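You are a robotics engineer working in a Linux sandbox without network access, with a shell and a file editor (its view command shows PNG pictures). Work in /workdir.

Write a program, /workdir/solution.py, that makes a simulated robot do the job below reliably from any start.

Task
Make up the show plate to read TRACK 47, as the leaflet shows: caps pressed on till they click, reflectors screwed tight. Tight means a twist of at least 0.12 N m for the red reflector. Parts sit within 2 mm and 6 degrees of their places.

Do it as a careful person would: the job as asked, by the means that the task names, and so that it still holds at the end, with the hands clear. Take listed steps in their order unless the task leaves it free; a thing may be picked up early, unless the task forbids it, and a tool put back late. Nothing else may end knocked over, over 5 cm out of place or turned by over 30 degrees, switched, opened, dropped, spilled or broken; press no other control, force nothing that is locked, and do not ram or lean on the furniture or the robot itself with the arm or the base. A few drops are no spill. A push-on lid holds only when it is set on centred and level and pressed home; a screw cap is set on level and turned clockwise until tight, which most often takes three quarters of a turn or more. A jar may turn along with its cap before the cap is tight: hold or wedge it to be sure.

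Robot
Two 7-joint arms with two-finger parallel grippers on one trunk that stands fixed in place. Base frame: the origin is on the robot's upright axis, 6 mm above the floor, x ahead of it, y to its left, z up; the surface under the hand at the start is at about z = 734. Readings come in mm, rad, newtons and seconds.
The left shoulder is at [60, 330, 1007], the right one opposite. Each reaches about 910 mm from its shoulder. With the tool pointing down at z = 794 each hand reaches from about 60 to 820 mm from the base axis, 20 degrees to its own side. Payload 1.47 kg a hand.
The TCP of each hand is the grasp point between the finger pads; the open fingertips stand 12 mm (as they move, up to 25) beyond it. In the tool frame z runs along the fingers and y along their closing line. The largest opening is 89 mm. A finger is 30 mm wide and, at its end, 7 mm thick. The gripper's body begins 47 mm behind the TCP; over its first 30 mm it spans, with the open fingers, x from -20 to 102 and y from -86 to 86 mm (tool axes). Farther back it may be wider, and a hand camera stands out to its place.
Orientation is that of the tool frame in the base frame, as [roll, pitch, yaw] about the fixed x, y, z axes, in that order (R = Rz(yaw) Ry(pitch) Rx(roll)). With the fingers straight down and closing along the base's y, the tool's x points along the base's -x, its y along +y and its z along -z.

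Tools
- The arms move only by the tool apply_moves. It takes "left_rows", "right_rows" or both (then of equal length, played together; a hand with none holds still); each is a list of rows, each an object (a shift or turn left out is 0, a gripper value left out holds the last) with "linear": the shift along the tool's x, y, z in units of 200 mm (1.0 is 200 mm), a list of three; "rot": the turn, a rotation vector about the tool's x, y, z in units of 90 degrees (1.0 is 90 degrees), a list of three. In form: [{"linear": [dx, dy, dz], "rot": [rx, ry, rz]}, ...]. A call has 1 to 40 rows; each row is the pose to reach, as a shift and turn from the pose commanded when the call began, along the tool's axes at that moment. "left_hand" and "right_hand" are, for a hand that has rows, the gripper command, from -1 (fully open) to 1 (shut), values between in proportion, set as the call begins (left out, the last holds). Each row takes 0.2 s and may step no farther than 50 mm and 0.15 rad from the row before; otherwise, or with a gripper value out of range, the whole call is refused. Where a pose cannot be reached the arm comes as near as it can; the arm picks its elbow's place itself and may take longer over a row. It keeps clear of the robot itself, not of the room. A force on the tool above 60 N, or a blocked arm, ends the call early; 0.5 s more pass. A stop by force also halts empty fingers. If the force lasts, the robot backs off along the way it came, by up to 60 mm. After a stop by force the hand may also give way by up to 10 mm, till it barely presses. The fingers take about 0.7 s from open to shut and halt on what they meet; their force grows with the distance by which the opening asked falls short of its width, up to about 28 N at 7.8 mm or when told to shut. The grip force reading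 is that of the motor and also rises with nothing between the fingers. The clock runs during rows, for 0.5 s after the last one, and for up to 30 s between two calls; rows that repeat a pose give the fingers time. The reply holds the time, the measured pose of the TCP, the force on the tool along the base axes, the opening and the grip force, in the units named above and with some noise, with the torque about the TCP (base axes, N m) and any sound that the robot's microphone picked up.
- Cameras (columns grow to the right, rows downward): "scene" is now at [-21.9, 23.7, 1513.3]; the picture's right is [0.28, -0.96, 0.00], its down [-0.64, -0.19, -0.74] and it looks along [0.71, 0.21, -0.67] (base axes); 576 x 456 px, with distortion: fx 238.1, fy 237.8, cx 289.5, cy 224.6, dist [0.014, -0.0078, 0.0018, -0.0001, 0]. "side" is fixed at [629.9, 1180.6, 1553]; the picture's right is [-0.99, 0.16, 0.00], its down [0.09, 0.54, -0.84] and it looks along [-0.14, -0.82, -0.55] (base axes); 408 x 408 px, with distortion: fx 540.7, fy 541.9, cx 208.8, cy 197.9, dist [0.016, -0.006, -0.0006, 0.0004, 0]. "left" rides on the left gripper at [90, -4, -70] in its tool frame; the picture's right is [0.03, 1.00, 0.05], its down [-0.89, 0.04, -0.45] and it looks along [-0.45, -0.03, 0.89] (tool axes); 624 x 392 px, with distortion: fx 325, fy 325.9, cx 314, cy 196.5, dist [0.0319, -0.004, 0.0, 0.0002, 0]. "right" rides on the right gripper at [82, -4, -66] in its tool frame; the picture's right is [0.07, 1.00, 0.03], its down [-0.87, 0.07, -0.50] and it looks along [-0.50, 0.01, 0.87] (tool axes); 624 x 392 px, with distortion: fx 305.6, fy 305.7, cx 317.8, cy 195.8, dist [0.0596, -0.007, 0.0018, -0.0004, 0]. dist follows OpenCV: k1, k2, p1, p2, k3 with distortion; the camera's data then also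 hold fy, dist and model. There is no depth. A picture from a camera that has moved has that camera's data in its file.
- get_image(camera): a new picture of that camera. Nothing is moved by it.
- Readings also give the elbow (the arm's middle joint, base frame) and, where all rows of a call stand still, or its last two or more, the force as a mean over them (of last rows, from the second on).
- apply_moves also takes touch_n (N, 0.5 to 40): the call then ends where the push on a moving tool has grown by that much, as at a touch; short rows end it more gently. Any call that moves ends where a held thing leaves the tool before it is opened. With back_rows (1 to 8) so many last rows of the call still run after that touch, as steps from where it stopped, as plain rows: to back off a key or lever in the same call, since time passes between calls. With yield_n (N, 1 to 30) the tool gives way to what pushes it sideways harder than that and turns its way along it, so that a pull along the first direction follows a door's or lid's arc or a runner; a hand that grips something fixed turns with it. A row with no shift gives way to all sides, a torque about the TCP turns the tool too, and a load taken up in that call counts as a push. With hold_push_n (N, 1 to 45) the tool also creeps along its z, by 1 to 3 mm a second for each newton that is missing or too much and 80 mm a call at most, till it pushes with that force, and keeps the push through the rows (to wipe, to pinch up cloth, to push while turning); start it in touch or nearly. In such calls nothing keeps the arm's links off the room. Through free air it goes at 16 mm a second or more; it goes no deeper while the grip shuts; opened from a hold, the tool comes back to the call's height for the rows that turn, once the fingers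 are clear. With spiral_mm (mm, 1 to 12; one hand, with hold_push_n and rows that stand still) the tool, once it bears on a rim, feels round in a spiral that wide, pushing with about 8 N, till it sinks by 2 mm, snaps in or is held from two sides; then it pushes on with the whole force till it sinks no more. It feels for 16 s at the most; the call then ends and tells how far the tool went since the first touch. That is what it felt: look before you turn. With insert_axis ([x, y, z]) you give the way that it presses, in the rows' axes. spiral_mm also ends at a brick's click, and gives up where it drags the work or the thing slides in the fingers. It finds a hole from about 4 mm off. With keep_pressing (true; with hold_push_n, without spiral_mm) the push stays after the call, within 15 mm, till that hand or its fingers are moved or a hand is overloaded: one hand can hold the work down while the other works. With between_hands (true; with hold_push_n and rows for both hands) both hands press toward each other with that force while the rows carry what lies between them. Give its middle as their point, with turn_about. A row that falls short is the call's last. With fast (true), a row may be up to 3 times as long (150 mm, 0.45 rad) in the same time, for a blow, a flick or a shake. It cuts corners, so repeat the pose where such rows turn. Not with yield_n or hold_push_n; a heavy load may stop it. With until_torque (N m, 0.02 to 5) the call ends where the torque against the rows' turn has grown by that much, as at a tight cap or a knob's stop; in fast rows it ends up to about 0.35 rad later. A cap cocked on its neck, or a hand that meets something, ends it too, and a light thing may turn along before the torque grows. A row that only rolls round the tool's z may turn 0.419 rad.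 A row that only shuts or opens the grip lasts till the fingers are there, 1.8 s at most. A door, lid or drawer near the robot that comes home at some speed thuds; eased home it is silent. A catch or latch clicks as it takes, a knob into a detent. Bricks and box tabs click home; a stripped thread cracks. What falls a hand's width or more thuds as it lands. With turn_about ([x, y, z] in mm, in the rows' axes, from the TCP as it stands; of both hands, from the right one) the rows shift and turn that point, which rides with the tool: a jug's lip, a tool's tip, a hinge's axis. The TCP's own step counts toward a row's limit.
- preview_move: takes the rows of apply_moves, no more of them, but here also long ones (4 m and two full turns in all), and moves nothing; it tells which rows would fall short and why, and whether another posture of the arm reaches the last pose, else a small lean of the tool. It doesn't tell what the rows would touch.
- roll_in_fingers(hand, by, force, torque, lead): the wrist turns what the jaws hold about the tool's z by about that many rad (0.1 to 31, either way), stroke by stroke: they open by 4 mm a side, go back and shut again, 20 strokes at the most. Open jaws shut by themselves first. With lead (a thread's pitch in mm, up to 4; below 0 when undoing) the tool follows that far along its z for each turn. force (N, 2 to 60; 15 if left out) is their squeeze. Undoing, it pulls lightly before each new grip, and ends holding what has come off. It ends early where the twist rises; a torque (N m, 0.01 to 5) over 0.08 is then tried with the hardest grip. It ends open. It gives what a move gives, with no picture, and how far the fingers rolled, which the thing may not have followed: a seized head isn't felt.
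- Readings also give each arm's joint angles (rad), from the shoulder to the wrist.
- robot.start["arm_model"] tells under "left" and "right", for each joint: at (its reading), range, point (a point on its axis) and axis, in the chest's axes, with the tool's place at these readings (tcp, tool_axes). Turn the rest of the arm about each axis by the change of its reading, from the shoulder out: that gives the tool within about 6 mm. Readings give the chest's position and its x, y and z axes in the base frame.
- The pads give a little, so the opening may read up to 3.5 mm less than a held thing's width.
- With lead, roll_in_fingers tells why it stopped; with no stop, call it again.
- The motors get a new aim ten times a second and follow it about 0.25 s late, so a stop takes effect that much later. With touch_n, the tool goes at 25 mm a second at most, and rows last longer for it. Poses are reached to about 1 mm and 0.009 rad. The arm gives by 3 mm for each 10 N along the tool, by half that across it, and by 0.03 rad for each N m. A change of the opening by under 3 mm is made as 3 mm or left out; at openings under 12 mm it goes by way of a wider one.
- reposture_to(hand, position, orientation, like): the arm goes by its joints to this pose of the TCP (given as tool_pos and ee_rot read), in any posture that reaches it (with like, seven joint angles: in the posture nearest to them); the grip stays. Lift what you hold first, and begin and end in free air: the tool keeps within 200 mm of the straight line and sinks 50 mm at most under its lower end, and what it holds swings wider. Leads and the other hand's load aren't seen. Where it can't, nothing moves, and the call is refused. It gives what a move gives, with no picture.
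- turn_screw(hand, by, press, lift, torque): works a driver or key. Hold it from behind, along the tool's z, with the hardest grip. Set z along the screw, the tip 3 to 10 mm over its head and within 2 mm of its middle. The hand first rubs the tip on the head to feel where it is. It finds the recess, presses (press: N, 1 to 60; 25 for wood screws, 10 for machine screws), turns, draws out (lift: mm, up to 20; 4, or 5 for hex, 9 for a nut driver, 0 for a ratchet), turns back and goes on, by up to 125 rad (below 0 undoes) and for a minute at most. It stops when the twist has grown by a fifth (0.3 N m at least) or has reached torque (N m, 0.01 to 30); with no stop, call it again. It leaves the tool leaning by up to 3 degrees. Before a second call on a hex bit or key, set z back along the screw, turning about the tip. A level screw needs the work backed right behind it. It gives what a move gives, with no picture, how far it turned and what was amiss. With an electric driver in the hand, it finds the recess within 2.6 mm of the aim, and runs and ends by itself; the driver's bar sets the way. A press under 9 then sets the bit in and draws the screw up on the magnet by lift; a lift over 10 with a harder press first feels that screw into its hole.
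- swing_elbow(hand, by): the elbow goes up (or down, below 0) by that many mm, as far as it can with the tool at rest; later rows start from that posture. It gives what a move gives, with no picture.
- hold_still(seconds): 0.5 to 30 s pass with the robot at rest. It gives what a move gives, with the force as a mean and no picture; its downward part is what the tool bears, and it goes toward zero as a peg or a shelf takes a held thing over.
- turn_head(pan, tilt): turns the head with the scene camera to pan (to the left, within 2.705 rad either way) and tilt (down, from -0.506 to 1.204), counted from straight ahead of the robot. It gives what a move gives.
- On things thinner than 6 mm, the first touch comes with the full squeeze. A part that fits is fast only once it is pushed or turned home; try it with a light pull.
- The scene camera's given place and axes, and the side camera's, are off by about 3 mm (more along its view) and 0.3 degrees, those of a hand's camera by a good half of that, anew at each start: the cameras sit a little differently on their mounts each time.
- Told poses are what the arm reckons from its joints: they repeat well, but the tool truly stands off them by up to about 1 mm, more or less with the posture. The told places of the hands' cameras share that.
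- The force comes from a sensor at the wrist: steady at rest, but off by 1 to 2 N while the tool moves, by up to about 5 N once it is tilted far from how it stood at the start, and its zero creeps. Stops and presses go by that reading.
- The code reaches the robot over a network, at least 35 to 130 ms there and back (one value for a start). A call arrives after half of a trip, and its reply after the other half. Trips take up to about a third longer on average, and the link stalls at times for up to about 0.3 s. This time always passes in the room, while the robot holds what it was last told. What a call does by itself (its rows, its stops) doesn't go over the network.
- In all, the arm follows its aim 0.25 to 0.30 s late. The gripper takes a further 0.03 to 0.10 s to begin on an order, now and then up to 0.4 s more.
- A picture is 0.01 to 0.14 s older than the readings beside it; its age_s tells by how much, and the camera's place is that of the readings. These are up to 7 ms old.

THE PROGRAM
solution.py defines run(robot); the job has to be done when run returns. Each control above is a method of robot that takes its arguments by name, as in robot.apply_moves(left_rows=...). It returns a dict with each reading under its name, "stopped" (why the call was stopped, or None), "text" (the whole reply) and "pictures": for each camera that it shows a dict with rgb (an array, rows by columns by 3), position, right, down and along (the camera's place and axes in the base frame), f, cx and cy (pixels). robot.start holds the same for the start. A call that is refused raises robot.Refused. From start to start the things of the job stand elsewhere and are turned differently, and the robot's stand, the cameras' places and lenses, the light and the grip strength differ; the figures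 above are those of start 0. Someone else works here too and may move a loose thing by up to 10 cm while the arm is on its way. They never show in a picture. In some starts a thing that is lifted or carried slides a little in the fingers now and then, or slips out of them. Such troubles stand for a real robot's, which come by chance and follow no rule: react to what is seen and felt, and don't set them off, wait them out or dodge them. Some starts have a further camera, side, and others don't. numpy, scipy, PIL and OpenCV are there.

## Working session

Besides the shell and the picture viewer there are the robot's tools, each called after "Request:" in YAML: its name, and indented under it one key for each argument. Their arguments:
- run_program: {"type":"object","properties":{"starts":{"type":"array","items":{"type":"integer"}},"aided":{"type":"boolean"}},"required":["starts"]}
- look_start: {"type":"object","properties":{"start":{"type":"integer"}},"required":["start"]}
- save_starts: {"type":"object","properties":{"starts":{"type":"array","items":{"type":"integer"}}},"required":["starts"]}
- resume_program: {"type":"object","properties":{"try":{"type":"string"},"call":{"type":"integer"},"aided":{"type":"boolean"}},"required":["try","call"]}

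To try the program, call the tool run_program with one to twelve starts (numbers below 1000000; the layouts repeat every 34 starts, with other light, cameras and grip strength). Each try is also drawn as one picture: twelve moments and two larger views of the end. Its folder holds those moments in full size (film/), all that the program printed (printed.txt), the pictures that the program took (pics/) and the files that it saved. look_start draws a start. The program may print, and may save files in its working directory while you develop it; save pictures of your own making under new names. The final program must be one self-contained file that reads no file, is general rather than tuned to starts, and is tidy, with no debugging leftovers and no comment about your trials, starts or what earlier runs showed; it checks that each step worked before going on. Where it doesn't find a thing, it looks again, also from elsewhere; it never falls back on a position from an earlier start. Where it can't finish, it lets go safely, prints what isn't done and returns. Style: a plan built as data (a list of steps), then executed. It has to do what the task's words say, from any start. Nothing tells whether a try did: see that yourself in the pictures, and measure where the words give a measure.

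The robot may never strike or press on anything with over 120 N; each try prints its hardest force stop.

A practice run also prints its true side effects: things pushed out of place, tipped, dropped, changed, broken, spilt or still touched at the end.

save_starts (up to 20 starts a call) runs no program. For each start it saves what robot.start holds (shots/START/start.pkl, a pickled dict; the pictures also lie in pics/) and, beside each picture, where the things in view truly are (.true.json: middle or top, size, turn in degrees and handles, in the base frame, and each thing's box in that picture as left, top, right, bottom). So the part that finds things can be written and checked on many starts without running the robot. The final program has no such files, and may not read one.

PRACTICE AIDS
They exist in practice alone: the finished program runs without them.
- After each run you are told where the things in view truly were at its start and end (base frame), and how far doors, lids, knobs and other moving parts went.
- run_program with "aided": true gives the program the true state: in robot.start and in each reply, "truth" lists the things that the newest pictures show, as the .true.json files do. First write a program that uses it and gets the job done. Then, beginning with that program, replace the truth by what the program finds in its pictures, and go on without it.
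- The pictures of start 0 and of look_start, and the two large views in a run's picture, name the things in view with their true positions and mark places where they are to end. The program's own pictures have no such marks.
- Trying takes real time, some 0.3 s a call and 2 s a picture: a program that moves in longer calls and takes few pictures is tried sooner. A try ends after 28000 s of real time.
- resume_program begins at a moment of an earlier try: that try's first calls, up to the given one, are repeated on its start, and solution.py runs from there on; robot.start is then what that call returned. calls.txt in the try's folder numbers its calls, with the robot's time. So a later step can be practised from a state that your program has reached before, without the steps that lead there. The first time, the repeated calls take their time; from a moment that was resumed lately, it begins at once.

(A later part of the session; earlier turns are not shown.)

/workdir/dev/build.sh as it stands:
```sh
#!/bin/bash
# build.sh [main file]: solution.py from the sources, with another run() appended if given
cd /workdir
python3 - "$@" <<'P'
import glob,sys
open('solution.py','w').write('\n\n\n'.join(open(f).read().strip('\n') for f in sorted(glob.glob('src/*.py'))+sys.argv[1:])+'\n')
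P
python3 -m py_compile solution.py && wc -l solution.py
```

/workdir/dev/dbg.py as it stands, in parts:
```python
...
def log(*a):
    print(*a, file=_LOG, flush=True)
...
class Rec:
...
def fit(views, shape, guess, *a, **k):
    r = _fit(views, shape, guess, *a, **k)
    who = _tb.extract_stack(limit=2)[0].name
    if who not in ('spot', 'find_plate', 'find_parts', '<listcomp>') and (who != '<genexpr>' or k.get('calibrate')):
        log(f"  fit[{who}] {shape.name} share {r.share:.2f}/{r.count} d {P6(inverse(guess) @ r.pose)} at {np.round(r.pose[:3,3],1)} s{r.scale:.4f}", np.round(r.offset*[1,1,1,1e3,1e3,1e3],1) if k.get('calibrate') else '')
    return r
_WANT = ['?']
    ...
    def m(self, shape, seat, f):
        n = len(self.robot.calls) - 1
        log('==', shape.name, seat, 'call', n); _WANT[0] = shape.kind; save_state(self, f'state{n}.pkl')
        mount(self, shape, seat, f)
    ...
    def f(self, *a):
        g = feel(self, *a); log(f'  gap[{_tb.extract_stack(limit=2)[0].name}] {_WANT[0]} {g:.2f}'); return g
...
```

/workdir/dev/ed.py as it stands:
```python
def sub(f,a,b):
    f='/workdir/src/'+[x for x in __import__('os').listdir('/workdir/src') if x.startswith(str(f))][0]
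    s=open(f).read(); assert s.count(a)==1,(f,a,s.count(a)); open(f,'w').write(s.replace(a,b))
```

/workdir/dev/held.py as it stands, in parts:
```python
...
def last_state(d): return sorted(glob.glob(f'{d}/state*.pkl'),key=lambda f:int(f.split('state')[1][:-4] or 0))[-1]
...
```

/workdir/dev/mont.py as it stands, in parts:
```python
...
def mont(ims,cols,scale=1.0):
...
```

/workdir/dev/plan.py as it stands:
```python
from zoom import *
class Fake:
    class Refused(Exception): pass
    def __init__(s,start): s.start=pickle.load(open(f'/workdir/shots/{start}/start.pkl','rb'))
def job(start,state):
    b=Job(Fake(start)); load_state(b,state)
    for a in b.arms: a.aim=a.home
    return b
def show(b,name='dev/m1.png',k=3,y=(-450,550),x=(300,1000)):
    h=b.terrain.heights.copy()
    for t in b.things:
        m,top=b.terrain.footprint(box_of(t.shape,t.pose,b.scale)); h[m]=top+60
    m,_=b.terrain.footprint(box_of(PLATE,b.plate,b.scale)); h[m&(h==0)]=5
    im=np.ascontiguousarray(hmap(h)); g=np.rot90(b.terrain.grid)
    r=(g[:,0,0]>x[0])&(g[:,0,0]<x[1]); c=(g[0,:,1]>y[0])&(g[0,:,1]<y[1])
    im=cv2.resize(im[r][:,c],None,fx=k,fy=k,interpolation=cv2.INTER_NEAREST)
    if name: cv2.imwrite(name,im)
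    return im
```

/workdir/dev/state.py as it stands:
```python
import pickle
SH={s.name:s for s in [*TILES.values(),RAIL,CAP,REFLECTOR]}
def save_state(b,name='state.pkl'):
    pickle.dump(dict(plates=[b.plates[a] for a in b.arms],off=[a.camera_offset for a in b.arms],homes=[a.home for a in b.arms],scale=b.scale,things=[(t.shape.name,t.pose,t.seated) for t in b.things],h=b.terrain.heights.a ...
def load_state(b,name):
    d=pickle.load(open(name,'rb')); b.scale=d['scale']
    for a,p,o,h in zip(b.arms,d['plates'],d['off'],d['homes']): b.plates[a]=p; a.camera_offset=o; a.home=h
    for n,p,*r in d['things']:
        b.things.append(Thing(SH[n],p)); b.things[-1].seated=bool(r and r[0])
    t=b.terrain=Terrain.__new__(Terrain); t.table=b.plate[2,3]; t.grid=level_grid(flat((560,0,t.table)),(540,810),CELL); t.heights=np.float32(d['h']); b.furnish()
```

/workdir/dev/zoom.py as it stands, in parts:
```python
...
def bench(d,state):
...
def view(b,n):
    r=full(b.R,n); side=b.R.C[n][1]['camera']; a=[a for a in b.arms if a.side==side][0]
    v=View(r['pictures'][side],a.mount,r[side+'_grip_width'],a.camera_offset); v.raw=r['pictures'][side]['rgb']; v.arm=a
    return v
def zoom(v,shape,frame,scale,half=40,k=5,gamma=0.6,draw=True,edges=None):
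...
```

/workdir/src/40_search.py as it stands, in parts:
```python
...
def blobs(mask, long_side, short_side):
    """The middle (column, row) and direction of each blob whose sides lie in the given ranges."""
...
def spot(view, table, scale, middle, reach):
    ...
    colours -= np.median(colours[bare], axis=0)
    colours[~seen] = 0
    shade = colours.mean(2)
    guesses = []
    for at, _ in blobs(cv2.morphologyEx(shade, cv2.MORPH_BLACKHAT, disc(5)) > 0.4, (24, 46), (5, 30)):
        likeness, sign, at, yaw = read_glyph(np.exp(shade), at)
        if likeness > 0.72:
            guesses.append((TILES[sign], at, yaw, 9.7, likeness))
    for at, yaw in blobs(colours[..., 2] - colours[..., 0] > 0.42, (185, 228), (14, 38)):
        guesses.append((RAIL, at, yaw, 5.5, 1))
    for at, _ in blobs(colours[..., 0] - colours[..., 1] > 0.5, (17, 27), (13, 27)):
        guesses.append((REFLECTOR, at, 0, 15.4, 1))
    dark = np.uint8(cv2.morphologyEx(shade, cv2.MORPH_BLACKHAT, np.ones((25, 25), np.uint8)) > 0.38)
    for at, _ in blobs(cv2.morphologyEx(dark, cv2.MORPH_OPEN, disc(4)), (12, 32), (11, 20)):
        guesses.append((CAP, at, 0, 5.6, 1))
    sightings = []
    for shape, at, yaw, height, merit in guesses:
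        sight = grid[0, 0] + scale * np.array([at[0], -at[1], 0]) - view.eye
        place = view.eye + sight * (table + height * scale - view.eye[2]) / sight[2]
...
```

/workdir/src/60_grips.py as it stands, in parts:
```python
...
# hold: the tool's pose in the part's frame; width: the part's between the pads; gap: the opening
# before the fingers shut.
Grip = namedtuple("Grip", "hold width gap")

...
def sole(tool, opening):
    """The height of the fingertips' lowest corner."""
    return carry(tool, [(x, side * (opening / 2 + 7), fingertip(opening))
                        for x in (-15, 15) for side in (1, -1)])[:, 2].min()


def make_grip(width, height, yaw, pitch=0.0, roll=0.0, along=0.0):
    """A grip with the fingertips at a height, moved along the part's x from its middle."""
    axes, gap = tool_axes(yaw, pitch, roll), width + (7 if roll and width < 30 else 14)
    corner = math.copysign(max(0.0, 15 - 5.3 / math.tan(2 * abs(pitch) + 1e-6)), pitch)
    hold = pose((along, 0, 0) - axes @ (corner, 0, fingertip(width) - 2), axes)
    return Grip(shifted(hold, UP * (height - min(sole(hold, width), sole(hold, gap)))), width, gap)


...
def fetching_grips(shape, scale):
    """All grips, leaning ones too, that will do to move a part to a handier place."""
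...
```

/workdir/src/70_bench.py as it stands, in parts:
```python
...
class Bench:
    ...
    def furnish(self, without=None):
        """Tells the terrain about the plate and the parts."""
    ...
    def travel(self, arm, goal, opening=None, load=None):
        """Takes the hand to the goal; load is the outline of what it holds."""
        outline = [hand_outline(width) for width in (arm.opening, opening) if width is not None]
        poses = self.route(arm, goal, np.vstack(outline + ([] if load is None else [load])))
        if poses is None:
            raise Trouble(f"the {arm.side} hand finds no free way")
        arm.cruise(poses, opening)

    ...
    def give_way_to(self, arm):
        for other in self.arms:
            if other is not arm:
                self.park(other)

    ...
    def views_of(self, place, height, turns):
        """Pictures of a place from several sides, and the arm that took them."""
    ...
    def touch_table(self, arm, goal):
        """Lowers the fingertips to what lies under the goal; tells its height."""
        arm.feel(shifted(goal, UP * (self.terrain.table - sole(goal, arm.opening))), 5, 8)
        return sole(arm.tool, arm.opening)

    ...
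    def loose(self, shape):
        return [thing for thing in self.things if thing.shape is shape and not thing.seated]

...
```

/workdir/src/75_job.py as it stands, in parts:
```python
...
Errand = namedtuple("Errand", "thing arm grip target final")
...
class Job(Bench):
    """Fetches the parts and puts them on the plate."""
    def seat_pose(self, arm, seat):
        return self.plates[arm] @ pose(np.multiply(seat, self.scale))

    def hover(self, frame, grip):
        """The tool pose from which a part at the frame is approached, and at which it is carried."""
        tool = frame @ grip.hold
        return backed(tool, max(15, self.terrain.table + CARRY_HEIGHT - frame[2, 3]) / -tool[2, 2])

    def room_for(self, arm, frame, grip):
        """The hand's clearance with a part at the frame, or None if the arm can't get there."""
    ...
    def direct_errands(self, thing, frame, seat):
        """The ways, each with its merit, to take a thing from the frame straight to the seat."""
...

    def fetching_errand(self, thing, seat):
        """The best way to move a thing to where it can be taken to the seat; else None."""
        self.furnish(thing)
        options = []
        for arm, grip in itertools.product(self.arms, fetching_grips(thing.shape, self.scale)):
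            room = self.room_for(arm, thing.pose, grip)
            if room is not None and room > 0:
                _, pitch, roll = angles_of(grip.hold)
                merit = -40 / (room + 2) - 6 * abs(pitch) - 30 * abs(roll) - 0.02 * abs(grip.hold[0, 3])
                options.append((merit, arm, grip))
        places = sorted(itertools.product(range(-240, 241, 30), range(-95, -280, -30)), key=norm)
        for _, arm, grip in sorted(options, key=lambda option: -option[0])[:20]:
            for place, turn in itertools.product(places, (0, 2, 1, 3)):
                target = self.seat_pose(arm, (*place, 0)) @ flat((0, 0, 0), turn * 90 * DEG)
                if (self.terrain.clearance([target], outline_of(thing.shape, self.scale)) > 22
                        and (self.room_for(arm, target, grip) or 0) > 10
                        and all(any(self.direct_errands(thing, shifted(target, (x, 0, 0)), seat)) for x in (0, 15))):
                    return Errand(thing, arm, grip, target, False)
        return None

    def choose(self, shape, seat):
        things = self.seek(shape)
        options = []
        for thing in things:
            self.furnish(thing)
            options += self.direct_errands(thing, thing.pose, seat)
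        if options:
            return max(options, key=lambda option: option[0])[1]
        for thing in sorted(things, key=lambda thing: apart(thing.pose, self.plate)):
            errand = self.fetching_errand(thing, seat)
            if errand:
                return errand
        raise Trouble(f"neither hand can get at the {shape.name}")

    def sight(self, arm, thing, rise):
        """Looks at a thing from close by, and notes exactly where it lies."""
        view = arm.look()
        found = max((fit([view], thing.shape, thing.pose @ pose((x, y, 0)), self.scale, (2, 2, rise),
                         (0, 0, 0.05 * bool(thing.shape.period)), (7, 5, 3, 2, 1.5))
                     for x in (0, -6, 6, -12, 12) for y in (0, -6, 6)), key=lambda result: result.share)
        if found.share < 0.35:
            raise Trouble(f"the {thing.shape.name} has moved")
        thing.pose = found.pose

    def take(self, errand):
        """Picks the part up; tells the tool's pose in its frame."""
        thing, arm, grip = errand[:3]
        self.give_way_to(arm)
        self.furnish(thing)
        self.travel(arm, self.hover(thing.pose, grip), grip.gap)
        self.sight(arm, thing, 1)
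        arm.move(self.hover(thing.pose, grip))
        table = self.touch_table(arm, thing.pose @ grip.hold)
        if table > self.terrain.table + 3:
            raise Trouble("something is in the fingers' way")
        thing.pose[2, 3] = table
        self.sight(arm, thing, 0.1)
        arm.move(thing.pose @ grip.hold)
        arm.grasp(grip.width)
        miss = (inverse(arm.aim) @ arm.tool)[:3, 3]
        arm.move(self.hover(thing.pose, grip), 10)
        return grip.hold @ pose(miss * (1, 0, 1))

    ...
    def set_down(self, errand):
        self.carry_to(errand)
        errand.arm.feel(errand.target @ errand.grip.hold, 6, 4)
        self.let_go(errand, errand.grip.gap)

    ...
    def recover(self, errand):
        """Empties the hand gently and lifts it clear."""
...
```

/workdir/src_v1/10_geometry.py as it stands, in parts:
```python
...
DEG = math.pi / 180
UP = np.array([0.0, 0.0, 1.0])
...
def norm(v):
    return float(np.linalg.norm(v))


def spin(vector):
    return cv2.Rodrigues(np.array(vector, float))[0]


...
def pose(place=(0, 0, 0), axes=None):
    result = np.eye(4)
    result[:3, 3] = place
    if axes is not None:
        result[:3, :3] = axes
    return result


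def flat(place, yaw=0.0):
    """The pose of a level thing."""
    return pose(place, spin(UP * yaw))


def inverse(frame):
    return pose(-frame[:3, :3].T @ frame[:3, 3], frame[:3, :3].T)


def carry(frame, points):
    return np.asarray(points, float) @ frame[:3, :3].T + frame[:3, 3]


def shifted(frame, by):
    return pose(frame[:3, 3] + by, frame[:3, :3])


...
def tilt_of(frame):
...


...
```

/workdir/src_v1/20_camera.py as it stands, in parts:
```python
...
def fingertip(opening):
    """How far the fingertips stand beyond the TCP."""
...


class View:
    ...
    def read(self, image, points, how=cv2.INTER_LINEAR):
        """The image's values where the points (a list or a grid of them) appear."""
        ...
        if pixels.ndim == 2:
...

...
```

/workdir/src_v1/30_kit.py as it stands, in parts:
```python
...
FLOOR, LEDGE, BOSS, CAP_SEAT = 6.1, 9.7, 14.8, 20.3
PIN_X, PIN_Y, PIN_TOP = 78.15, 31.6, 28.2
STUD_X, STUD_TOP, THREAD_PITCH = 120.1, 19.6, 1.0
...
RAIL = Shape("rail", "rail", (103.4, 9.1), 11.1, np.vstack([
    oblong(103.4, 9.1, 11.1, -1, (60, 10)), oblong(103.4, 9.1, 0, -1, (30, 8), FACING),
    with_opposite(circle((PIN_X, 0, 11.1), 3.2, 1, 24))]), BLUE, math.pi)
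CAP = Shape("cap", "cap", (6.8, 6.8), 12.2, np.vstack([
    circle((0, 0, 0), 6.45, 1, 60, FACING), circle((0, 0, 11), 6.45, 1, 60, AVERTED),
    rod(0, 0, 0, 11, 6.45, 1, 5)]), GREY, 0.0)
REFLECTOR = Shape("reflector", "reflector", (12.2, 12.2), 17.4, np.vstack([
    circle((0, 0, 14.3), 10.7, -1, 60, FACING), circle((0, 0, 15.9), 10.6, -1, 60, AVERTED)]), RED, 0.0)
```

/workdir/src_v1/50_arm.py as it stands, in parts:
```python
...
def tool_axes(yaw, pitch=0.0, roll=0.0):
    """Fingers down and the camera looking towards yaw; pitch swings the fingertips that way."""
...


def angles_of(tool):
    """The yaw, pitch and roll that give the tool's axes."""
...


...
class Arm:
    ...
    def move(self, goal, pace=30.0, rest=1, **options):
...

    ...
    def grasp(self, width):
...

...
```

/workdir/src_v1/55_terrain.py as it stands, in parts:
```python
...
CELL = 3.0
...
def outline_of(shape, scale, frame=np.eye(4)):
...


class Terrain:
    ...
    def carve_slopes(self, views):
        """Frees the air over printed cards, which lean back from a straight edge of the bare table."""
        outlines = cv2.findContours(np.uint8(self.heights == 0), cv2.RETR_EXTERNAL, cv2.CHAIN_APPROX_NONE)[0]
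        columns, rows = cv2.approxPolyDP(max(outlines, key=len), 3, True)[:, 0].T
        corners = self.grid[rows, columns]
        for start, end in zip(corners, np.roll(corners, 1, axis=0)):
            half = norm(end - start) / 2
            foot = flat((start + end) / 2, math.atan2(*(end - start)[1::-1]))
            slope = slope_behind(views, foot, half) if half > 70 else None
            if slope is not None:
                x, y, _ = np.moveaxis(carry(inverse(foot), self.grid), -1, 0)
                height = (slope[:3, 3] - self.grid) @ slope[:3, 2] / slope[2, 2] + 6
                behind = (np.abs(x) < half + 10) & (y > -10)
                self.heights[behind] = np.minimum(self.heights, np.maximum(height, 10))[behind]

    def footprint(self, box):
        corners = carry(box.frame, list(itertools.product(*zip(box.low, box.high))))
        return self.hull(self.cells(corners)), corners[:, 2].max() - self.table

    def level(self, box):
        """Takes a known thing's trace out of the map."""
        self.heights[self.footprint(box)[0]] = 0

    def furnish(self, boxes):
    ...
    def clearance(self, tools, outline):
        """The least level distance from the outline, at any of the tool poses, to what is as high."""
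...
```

```bash
cd /workdir
cd dev && python3 - <<'E'
from held import *
b=job(1,last_state('runs/027_start1')); seat=(PIN_X,-PIN_Y,CAP_SEAT)
for t in b.loose(CAP):
    b.furnish(t); print(t.pose[:3,3], len(list(b.direct_errands(t,t.pose,seat))))
    for a in b.arms:
        print('   ',a.side,'fetch',sorted([(round(r),*np.round(angles_of(t.pose@g.hold)/DEG)[:2].tolist()) for g in fetching_grips(CAP,b.scale) if (r:=b.room_for(a,t.pose,g)) is not None])[-4:])
im=show(b,None,2)
cv2.imwrite('dev/m2.png',im)
E
cd ..; grep -n 'look_about' runs/027_start6/log.txt | head -4;  grep -n 'look_about' runs/027_start1/log.txt | grep -v '\[\]' | cut -c1-150; dev/V 027_start6 420 432;python3 -c "
import cv2,numpy as np
a=cv2.imread('dev/m1.png');b=cv2.imread('dev/m2.png');w=max(a.shape[1],b.shape[1])
p=lambda x:cv2.copyMakeBorder(x,0,0,0,w-x.shape[1],0)
cv2.imwrite('dev/m1.png',np.vstack([p(a),p(b)]))"
```

```text
[ 814.57 -238.88  730.06] 0
    left fetch []
    right fetch [(-5, 45.0, 24.0), (-3, 45.0, 32.0), (-3, 60.0, 24.0), (-3, 60.0, 32.0)]
417:  look_about [570. 221. 789.] [('tile 7', [538.0, 268.0, 747.0]), ('tile 7', [869.0, 403.0, 747.0])]
623:  look_about [495.  91. 789.] []
763:  look_about [497. 111. 789.] []
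768:  look_about [653.  25. 747.] []
507:  look_about [666.  19. 772.] [('rail', [665.0, 31.0, 730.0])]
617:  look_about [666.  18. 772.] [('rail', [664.0, 30.0, 730.0])]
794:  look_about [488.  -2. 772.] [('rail', [488.0, 10.0, 730.0])]
905:  look_about [488.  -2. 772.] [('rail', [488.0, 9.0, 730.0])]
1016:  look_about [488.  -3. 772.] [('rail', [488.0, 8.0, 730.0])]
```

View /workdir/dev/m1.png

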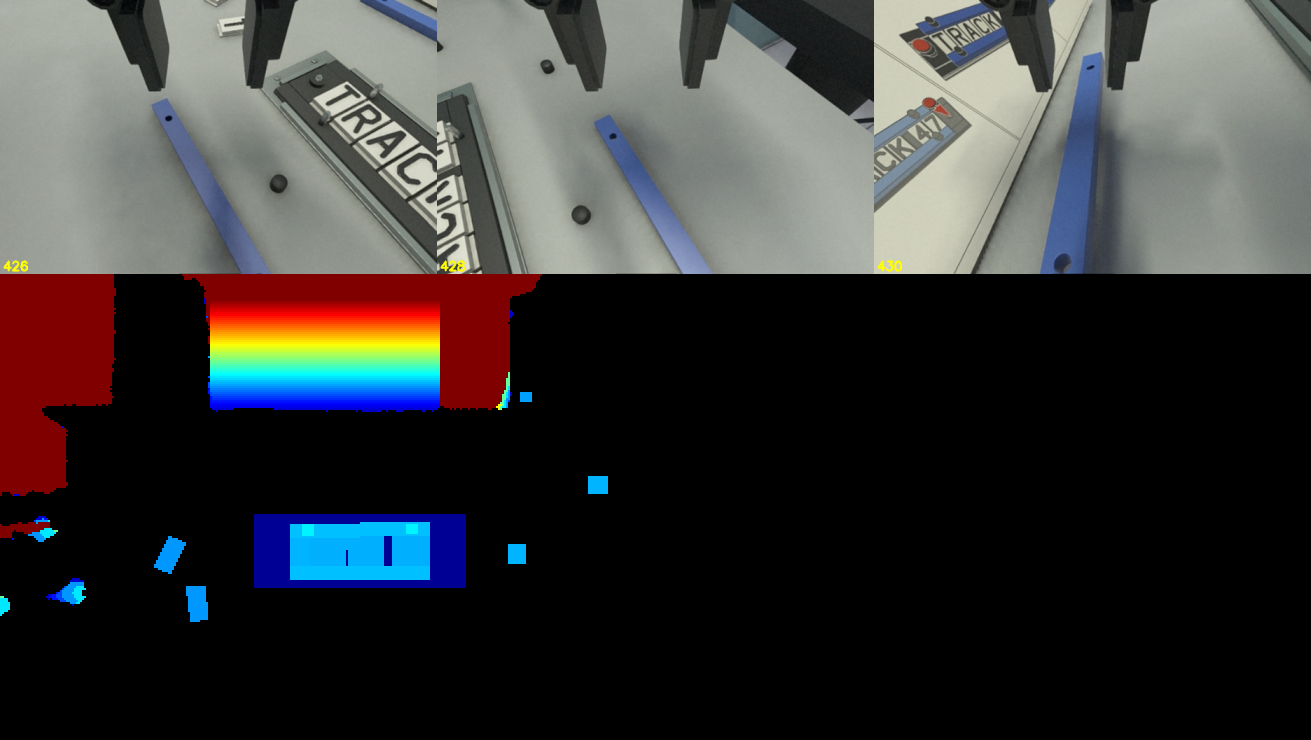

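```bash
cd /workdir/dev && python3 - <<'E'
from ed import *
# --- terrain
sub(55,'''                x, y, _ = np.moveaxis(carry(inverse(foot), self.grid), -1, 0)
                height = (slope[:3, 3] - self.grid) @ slope[:3, 2] / slope[2, 2] + 6
                behind = (np.abs(x) < half + 10) & (y > -10)
''','''                x, y, _ = np.moveaxis(carry(inverse(foot), self.grid), -1, 0)
                height = (slope[:3, 3] - self.grid) @ slope[:3, 2] / slope[2, 2] + 6
                behind = (x > self.edge_end(foot, -half)) & (x < self.edge_end(foot, half)) & (y > -10)
''')
sub(55,'''    def footprint(self, box):''','''    def edge_end(self, foot, x):
        """How far beyond x the edge of the bare table goes on along the foot's x axis."""
        while list(self.bare_at(carry(foot, [(x, -20, 0), (x, 20, 0)]))) == [True, False] and abs(x) < 400:
            x += math.copysign(CELL, x)
        return x + math.copysign(10, x)

    def bare_at(self, points):
        cells = self.cells(points)
        return self.heights[cells[..., 1], cells[..., 0]] == 0

    def footprint(self, box):''')
sub(55,'''    def level(self, box):
        """Takes a known thing's trace out of the map."""
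        self.heights[self.footprint(box)[0]] = 0
''','''    def level(self, box, height=0):
        """Takes a known thing's trace out of the map, or enters an unknown thing's height."""
        self.heights[self.footprint(box)[0]] = height
''')
# --- grips
s=open('/workdir/src/60_grips.py').read()
s=s.replace('''# before the fingers shut.
Grip = namedtuple("Grip", "hold width gap")''','''# before the fingers shut; cost: how awkward it is; lie: the part's pose over the place where it
# is let go.
Grip = namedtuple("Grip", "hold width gap cost lie")''')
s=s.replace('''    return Grip(shifted(hold, UP * (height - min(sole(hold, width), sole(hold, gap)))), width, gap)
''','''    return Grip(shifted(hold, UP * (height - min(sole(hold, width), sole(hold, gap)))), width, gap,
                6 * abs(pitch) + 30 * abs(roll) + 0.02 * abs(along), np.eye(4))
''')
s+='''

def righting_grips(shape, scale, tilt):
    """Grips for a part tipped about its x, which is turned back and let go so that it drops upright."""
    if shape is RAIL:
        width, depth, yaw, offsets, turns = shape.height * scale, -2, 0, (0, -45, 45), (45,)
    else:
        width, depth, yaw = 2 * shape.half[0] * scale, 2.5, 90 * DEG
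        offsets, turns = range(-12, 13, 3), (0, 60, 70, 80, 90)
    grips = []
    for flip, pitch, offset in itertools.product((0, math.pi), np.arange(-48, 49, 8) * DEG, offsets):
        axes = spin((-tilt, 0, 0)) @ tool_axes(yaw + flip, pitch)
        if shape is RAIL:
            hold = pose(UP * shape.height * scale / 2 + (offset, 0, 0) - axes @ (
                math.copysign(10, pitch) * bool(pitch), 0, fingertip(width) - depth), axes)
        else:
            hold = pose(UP * shape.height * scale / 2 - axes @ (offset, 0, fingertip(width) - depth), axes)
        if sole(tipped(shape, scale, tilt) @ hold, width) > 0.7:
            for turn in turns:
                lie = tipped(shape, scale, tilt - turn * DEG)
                drop = max(0.0, 0.7 - sole(lie @ hold, width))
                grips.append(Grip(hold, width, width + 12, 6 * abs(pitch) + drop + 0.25 * (90 - turn) + 0.02 * abs(offset),
                                  shifted(lie, UP * drop)))
    return grips
'''
open('/workdir/src/60_grips.py','w').write(s)
s=open('/workdir/src/30_kit.py').read()
s+='''

def middle_of(shape, frame, scale):
    return carry(frame, UP * shape.height * scale / 2)


def lowest_of(shape, frame, scale):
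    return middle_of(shape, frame, scale)[2] - scale * np.abs(frame[2, :3]) @ (*shape.half, shape.height / 2)


def tipped(shape, scale, tilt):
    """The pose of a part that is tipped about its x and bears on the x-y plane around the origin."""
    frame = pose(axes=spin((tilt, 0, 0))) @ pose(-UP * shape.height * scale / 2)
    return shifted(frame, -UP * lowest_of(shape, frame, scale))
'''
open('/workdir/src/30_kit.py','w').write(s)
sub(40,'''    for at, yaw in blobs(colours[..., 2] - colours[..., 0] > 0.42, (185, 228), (14, 38)):
        guesses.append((RAIL, at, yaw, 5.5, 1))
''','''    for blue in (0.2, 0.42):
        for at, yaw in blobs(colours[..., 2] - colours[..., 0] > blue, (185, 240), (9, 42)):
            guesses.append((RAIL, at, yaw, 5.5, 1))
''')
# --- job
s=open('/workdir/src/75_job.py').read()
a=s.index('    def fetching_errand'); b=s.index('    def choose')
s=s[:a]+'''    def staging_errand(self, thing, arm, grip, seat):
        """The way to move a thing with this grip to where it can be taken to the seat; else None."""
        places = sorted(itertools.product(range(-240, 241, 30), range(-95, -280, -30)), key=norm)
        for place, turn in itertools.product(places, (0, 2, 1, 3)):
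            frame = self.seat_pose(arm, (*place, 0)) @ flat((0, 0, 0), turn * 90 * DEG)
            if (self.terrain.clearance([frame], outline_of(thing.shape, self.scale)) > 22
                    and (self.room_for(arm, frame @ grip.lie, grip) or 0) > 10
                    and all(any(self.direct_errands(thing, shifted(frame, (x, 0, 0)), seat)) for x in (0, 15))):
                return Errand(thing, arm, grip, frame @ grip.lie, False)
        return None

    def fetching_errand(self, thing, seat):
        """The best way to move a thing to a handier place; else None."""
        self.furnish(thing)
        tilt = tilt_of(thing.pose)
        grips = righting_grips(thing.shape, self.scale, tilt) if tilt > 0.8 else fetching_grips(thing.shape, self.scale)
        options = []
        for arm, grip in itertools.product(self.arms, grips):
            room = self.room_for(arm, thing.pose, grip)
            if room is not None and room > 0:
                options.append((40 / (room + 2) + grip.cost, arm, grip))
        errands = (self.staging_errand(thing, arm, grip, seat)
                   for _, arm, grip in sorted(options, key=lambda option: option[0]))
        return next(filter(None, errands), None)

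'''+s[b:]
open('/workdir/src/75_job.py','w').write(s)
sub(75,'''    def sight(self, arm, thing, rise):''','''    def sight(self, arm, thing, rise, strays):''')
sub(75,'''        found = max((fit([view], thing.shape, thing.pose @ pose((x, y, 0)), self.scale, (2, 2, rise),
                         (0, 0, 0.05 * bool(thing.shape.period)), (7, 5, 3, 2, 1.5))
                     for x in (0, -6, 6, -12, 12) for y in (0, -6, 6)), key=lambda result: result.share)
''','''        found = max((fit([view], thing.shape, thing.pose @ pose((x, y, 0)), self.scale, (2, 2, rise),
                         (0, 0, 0.05 * bool(thing.shape.period)), (7, 5, 3, 2, 1.5))
                     for x in strays for y in strays), key=lambda result: result.share)
''')
sub(75,'self.sight(arm, thing, 1)','self.sight(arm, thing, 1, (0, -6, 6))')
sub(75,'self.sight(arm, thing, 0.1)','self.sight(arm, thing, 0.1, (0,))')
E
cat > tip.py <<'E'
# dev main: lay parts on their sides by hand and photograph them
def tip_over(job, thing, turn, seat, tilt=0.0):
    """Uses the righting grips in reverse."""
    sh, sc = thing.shape, job.scale
    job.furnish(thing); opts = []
    for g in righting_grips(sh, sc, tilt):
        lie = tipped(sh, sc, tilt + turn * DEG); drop = max(0, 0.7 - sole(lie @ g.hold, g.width))
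        g = g._replace(lie=shifted(lie, UP * drop), cost=drop + 0.01 * g.cost)
        for yaw in ([0] if tilt else np.arange(8) * 45 * DEG):
            P = thing.pose @ flat((0, 0, 0), yaw)
            for arm in job.arms:
                r = job.room_for(arm, P, g)
                if r is not None and r > 4: opts.append((g.cost, arm, g, P))
    seen = set()
    for c, arm, g, P in sorted(opts, key=lambda o: o[0]):
        k = (arm.side, g.hold.round(2).tobytes())
        if k in seen: continue
        seen.add(k)
        e = job.staging_errand(thing, arm, g, seat)
        if e:
            thing.pose = P; log('tip', sh.name, 'drop', c, np.round(angles_of(P @ g.hold) / DEG), np.round(angles_of(e.target @ g.hold) / DEG))
            return e
E
python3 - <<'E'
from held import *
exec(open('dev/tip.py').read()); log=print
print(sorted(int(f.split('state')[1][:-4]) for f in glob.glob('runs/027_start8/state*.pkl')))
b=job(8,'runs/027_start8/state76.pkl')
for sh,seat in ((CAP,(PIN_X,-PIN_Y,CAP_SEAT)),(REFLECTOR,(STUD_X,0,BOSS))):
  for turn in (60,70,80):
    t0=time.time(); e=tip_over(b,b.loose(sh)[0],turn,seat); print(turn,e and e.target[:3,3],time.time()-t0)
print(b.arms[1].model['range'])
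E
```

```text
[76, 115, 176, 199, 241, 264, 306, 350, 472, 514, 552, 588, 624, 658, 723]
tip cap drop 0.17163413187443283 [ 90. -48.   0.] [-91.  12.   0.]
60 [484.54   3.93 753.83] 1.4414215087890625
tip cap drop 4.401318809208683 [-90.   8.   0.] [-91. -62.   0.]
70 [398.26  45.13 758.72] 5.255148649215698
tip cap drop 9.684050638008214 [ 90. -48.   0.] [-91.  32.   0.]
80 [484.53   3.21 764.12] 6.720820188522339
tip reflector drop 0.025732741228718346 [-45.  24.   0.] [ -1. -36.   0.]
60 [419.77  38.97 758.25] 1.4836926460266113
tip reflector drop 0.043087902047863905 [135. -40.   0.] [-1. 30.  0.]
70 [434.95  38.75 759.12] 1.357372522354126
tip reflector drop 0.07257152389566804 [-45.  16.  -0.] [ 89. -64.  -0.]
80 [367.68 -55.56 759.46] 1.6373655796051025
[[-3.05  3.05]
 [-2.02  2.06]
 [-3.05  3.05]
 [-0.05  3.16]
 [-3.05  3.05]
 [-1.66  3.11]
 [-3.05  3.05]]
```

```bash
cd /workdir && cat > dev/main_tip.py <<'E'
def blind(job, e):
    thing, arm, grip = e[:3]
    job.give_way_to(arm); job.furnish(thing)
    job.travel(arm, job.hover(thing.pose, grip), grip.gap)
    table = job.touch_table(arm, thing.pose @ grip.hold)
    thing.pose = shifted(thing.pose, UP * (table - lowest_of(thing.shape, thing.pose, job.scale)))
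    arm.move(thing.pose @ grip.hold); arm.grasp(grip.width); arm.move(job.hover(thing.pose, grip), 10)
def truly(job, arm, thing):
    rep = job.robot.calls[-1][2]; m = middle_of(thing.shape, thing.pose, job.scale)
    t = min((t for t in rep['truth'] if thing.shape.kind in t['name'] and 'centre' in t), key=lambda t: norm(t['centre'] - m))
    print(thing.shape.name, 'aimed', m.round(1), t['centre'], t['yaw'], t['tilt'], len(job.robot.calls) - 1)
    return t
def _run(robot):
    job = Job(robot); load_state(job, '/workdir/runs/027_start8/state76.pkl')
    for sh, seat, turn in ((CAP, (PIN_X, -PIN_Y, CAP_SEAT), 60), (REFLECTOR, (STUD_X, 0, BOSS), 80)):
        _WANT[0] = sh.kind
        for k, thing in enumerate(job.loose(sh)[:2]):
          try:
            e = tip_over(job, thing, turn, seat); job.take(e); job.set_down(e)
            arm, V = job.views_of(e.target[:3, 3], 110, (1.55, 0, -1.55)); t = truly(job, arm, thing)
            if k == 0 and abs(t['tilt'] - 90) < 10:
                x = e.target[:3, 0]
                thing.pose = flat((*t['centre'][:2], job.terrain.table), math.atan2(x[1], x[0])) @ tipped(sh, job.scale, 90 * DEG)
                e = tip_over(job, thing, 70 if sh is CAP else 60, seat, 90 * DEG); blind(job, e); job.set_down(e)
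                arm, V = job.views_of(e.target[:3, 3], 110, (1.55, 0, -1.55)); t = truly(job, arm, thing)
          except Trouble as tr:
            print(tr); job.recover(e)
E
dev/build.sh dev/state.py dev/dbg.py dev/tip.py dev/main_tip.py; sed -n '74,80p' runs/027_start8/calls.txt | cut -c1-100; grep -n '#7[567] ' runs/027_start8/log.txt | cut -c1-80
```

```text
1642 solution.py
74 129.7 s apply_moves
75 130.7 s apply_moves
76 131.9 s apply_moves
77 141.2 s reposture_to
78 144.6 s apply_moves
79 144.7 s get_image
80 145.8 s apply_moves
78:   #75 130.7 apply l 2  [398.9, 50.0, 773.1] F[-1.2, 1.2, 4.4] Tz0.0 w20.1 q3
80:   #76 131.9 apply l 3  [399.1, 50.5, 817.2] F[-0.3, 0.3, -0.3] Tz-0.01 w19.6
85:   #77 141.2 repos l 0  [401.3, 50.3, 817.2] F[-0.2, 0.1, -0.2] Tz-0.01 w19.6
```

Request:
resume_program:
  try: "027_start8"
  call: 76
  aided: true

```text
start 8: the program ran to its end; ended at 310 s after 92 calls; force stops 0; side effects: none; picture: runs/028_start8/film.png
truly, at the start (base frame, mm): letter t tile middle [569.0, 216.0, 753.0], turned -123.0 degrees; letter r tile middle [481.0, 84.0, 753.0], turned 103.0 degrees; letter a tile middle [706.0, 294.0, 753.0], turned 84.0 degrees; letter c tile middle [668.0, 377.0, 753.0], turned 31.0 degrees; letter k tile middle [424.0, 327.0, 753.0], turned -83.0 degrees; figure four tile middle [544.0, 424.0, 753.0], turned -54.0 degrees; figure seven tile middle [812.0, 302.0, 753.0], turned 45.0 degrees; clamp rail middle [661.0, -78.0, 753.0], turned -95.0 degrees; clamp rail middle [716.0, -2.0, 753.0], turned -103.0 degrees; black push cap middle [480.0, -72.0, 754.0], turned 107.0 degrees; black push cap middle [447.0, -20.0, 754.0], turned -146.0 degrees; black push cap middle [656.0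, -306.0, 754.0], turned 27.0 degrees; black push cap middle [465.0, -251.0, 754.0], turned -133.0 degrees; red reflector middle [527.0, -189.0, 756.0], turned -95.0 degrees; red reflector middle [565.0, -336.0, 756.0], turned 48.0 degrees; figure one tile middle [523.0, 319.0, 753.0], turned -147.0 degrees
truly, at the end (base frame, mm): letter t tile middle [569.0, 216.0, 753.0], turned -123.0 degrees; letter r tile middle [481.0, 84.0, 753.0], turned 103.0 degrees; letter a tile middle [706.0, 294.0, 753.0], turned 84.0 degrees; letter c tile middle [668.0, 377.0, 753.0], turned 31.0 degrees; letter k tile middle [424.0, 327.0, 753.0], turned -83.0 degrees; figure four tile middle [544.0, 424.0, 753.0], turned -54.0 degrees; figure seven tile middle [812.0, 302.0, 753.0], turned 45.0 degrees; clamp rail middle [661.0, -78.0, 753.0], turned -95.0 degrees; clamp rail middle [716.0, -2.0, 753.0], turned -103.0 degrees; black push cap middle [413.0, -88.0, 754.0], turned 108.0 degrees; black push cap middle [482.0, 8.0, 754.0], turned 93.0 degrees; black push cap middle [656.0, -306.0, 754.0], turned 27.0 degrees; black push cap middle [465.0, -251.0, 754.0], turned -133.0 degrees; red reflector middle [426.0, 15.0, 756.0], turned -87.0 degrees; red reflector middle [426.0, -74.0, 760.0], turned 180.0 degrees; show plate back middle [577.0, 8.0, 763.0], turned -91.0 degrees
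the cap has moved
cap aimed [484.6   9.  756.8] [482.0, 8.0, 754.0] 93.0 88 44
the part slipped from the right hand
reflector aimed [425.4 -77.1 760.9] [426.0, -74.0, 760.0] 180.0 90 92
```

```bash
cd /workdir && dev/D 028_start8; grep -n 'tip \|sight\| pic' runs/028_start8/log.txt | cut -d: -f2- | cut -c1-80 | paste -sd' ' | tr -s ' ' | fold -w 200; dev/V 028_start8 0 45
```

```text
 #1 pic #2 pic tip cap drop 0.17163413187443283 [ 90. -48. 0.] [-91. 12. 0.] #8 pic sight [-0.4 -0.33 0.42] [0. 0. 0.] at [480.4 -72.7 748.8] #13 pic tip cap drop 0.17163413187443283 [ 90. -48. 0.] [-
1. 12. 0.] #18 pic sight [-0.2 -0.59 0.27] [0. 0. 0.] at [447.2 -19.9 748.7] #23 pic sight [ 0.25 -0.63 0.01] [0. 0. 0.] at [447.4 -20.5 748.4] #38 pic #40 pic #44 pic tip reflector drop 0.07257152389
566804 [-90. 16. 0.] [ 89. -64. -0.] #46 pic sight [-0.32 0.36 -0.31] [0. 0. 0.] at [ 526.9 -188.1 748.1] #51 pic sight [-0.18 0.11 0. ] [0. 0. 0.] at [ 526.7 -188. 748.2] tip reflector drop 0.0725715
2389566804 [-90. 16. 0.] [ 89. -64. -0.] #63 pic sight [ 0.05 0.97 -0.32] [0. 0. 0.] at [ 564.7 -335.1 748.1] #68 pic sight [ 0.05 0.4 -0.01] [0. 0. 0.] at [ 564.8 -334.7 748.3] #88 pic #90 pic #92 pi
cTraceback (most recent call last):
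  File "/workdir/dev/D", line 8, in <module>
    if m: n=int(m.group(1)); last=l if 'pic' not in l else last
                                                           ^^^^
NameError: name 'last' is not defined. Did you mean: 'list'?
```

View /workdir/dev/m1.png

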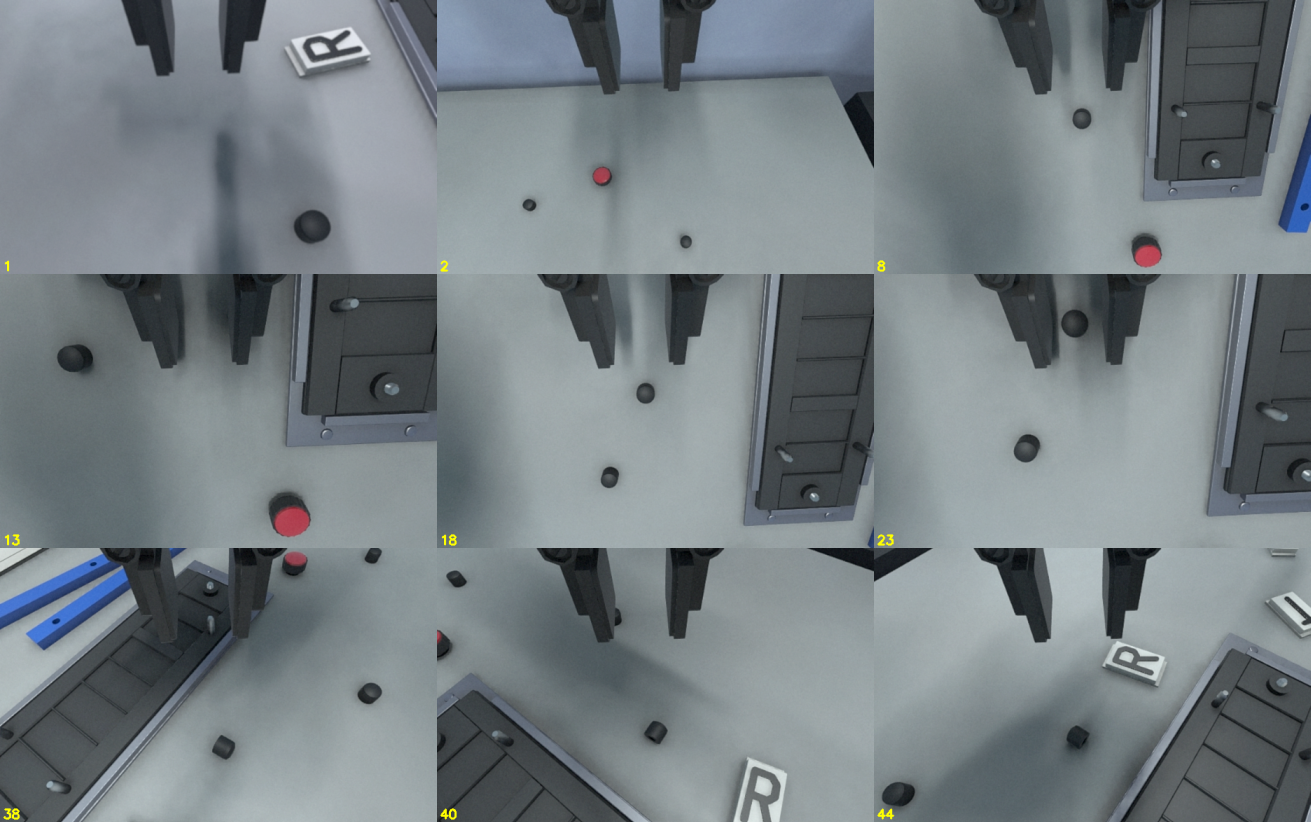

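```bash
cd /workdir && sed -i 's/^for d in sys.argv\[1:\]:/last=""\nfor d in sys.argv[1:]:/' dev/D; sed -n '/#52 /,/#60 /p' runs/028_start8/log.txt | sed 's/q3=[-0-9.]*//; s/apply//' | cut -c1-150; cd dev; python3 - <<'E'
from held import *
b=bench('runs/028_start8','runs/027_start8/state76.pkl')
ims=[zoom(view(b,n),CAP,pose((482,8,748)),1,half=30,k=6,draw=False,gamma=0.5) for n in (38,40,44)]+[zoom(view(b,n),REFLECTOR,pose((426,-74,752)),1,half=45,k=4,draw=False,gamma=0.5) for n in (88,90,92)]
cv2.imwrite('dev/m1.png',mont(ims,3,1.0))
E
```

```text
   #52 226.7  r 2  [527.1, -179.0, 776.2] F[0.9, -0.1, 0.3] Tz-0.05 w35.2  
   #53 228.3  r 3 {'right_hand': 0.56} [527.1, -178.9, 777.5] F[0.1, -0.5, 2.4] Tz-0.04 w23.6  
   #54 230.1  r 6  [526.6, -166.5, 818.7] F[0.6, 0.4, -0.2] Tz-0.06 w23.6  
   #55 231.4 repos r 0  [527.0, -167.6, 818.9] F[0.6, 0.2, 0.0] Tz-0.04 w23.6  
   #56 238.8  r 34  [426.1, 4.4, 803.7] F[2.8, 1.0, -1.5] Tz-0.43 w23.6  
   #57 240.3  r 14 {'touch_n': 2.5} [425.7, -17.5, 796.2] F[2.7, 1.2, -1.7] Tz-0.4 w19.6  row 5: the held thing left the tool; the commanded pose is n
!! TROUBLE the part slipped from the right hand
   #58 241.8  r 3 {'right_hand': 0.36} [425.9, -17.4, 796.4] F[2.7, 1.3, -1.4] Tz-0.4 w28.7  
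   #59 243.4  r 5  [426.0, 12.6, 811.0] F[2.9, 1.1, -1.4] Tz-0.43 w28.7  
   #60 244.3 repos r 0  [426.0, 12.6, 811.3] F[2.5, 1.1, -1.1] Tz-0.38 w28.7  
```

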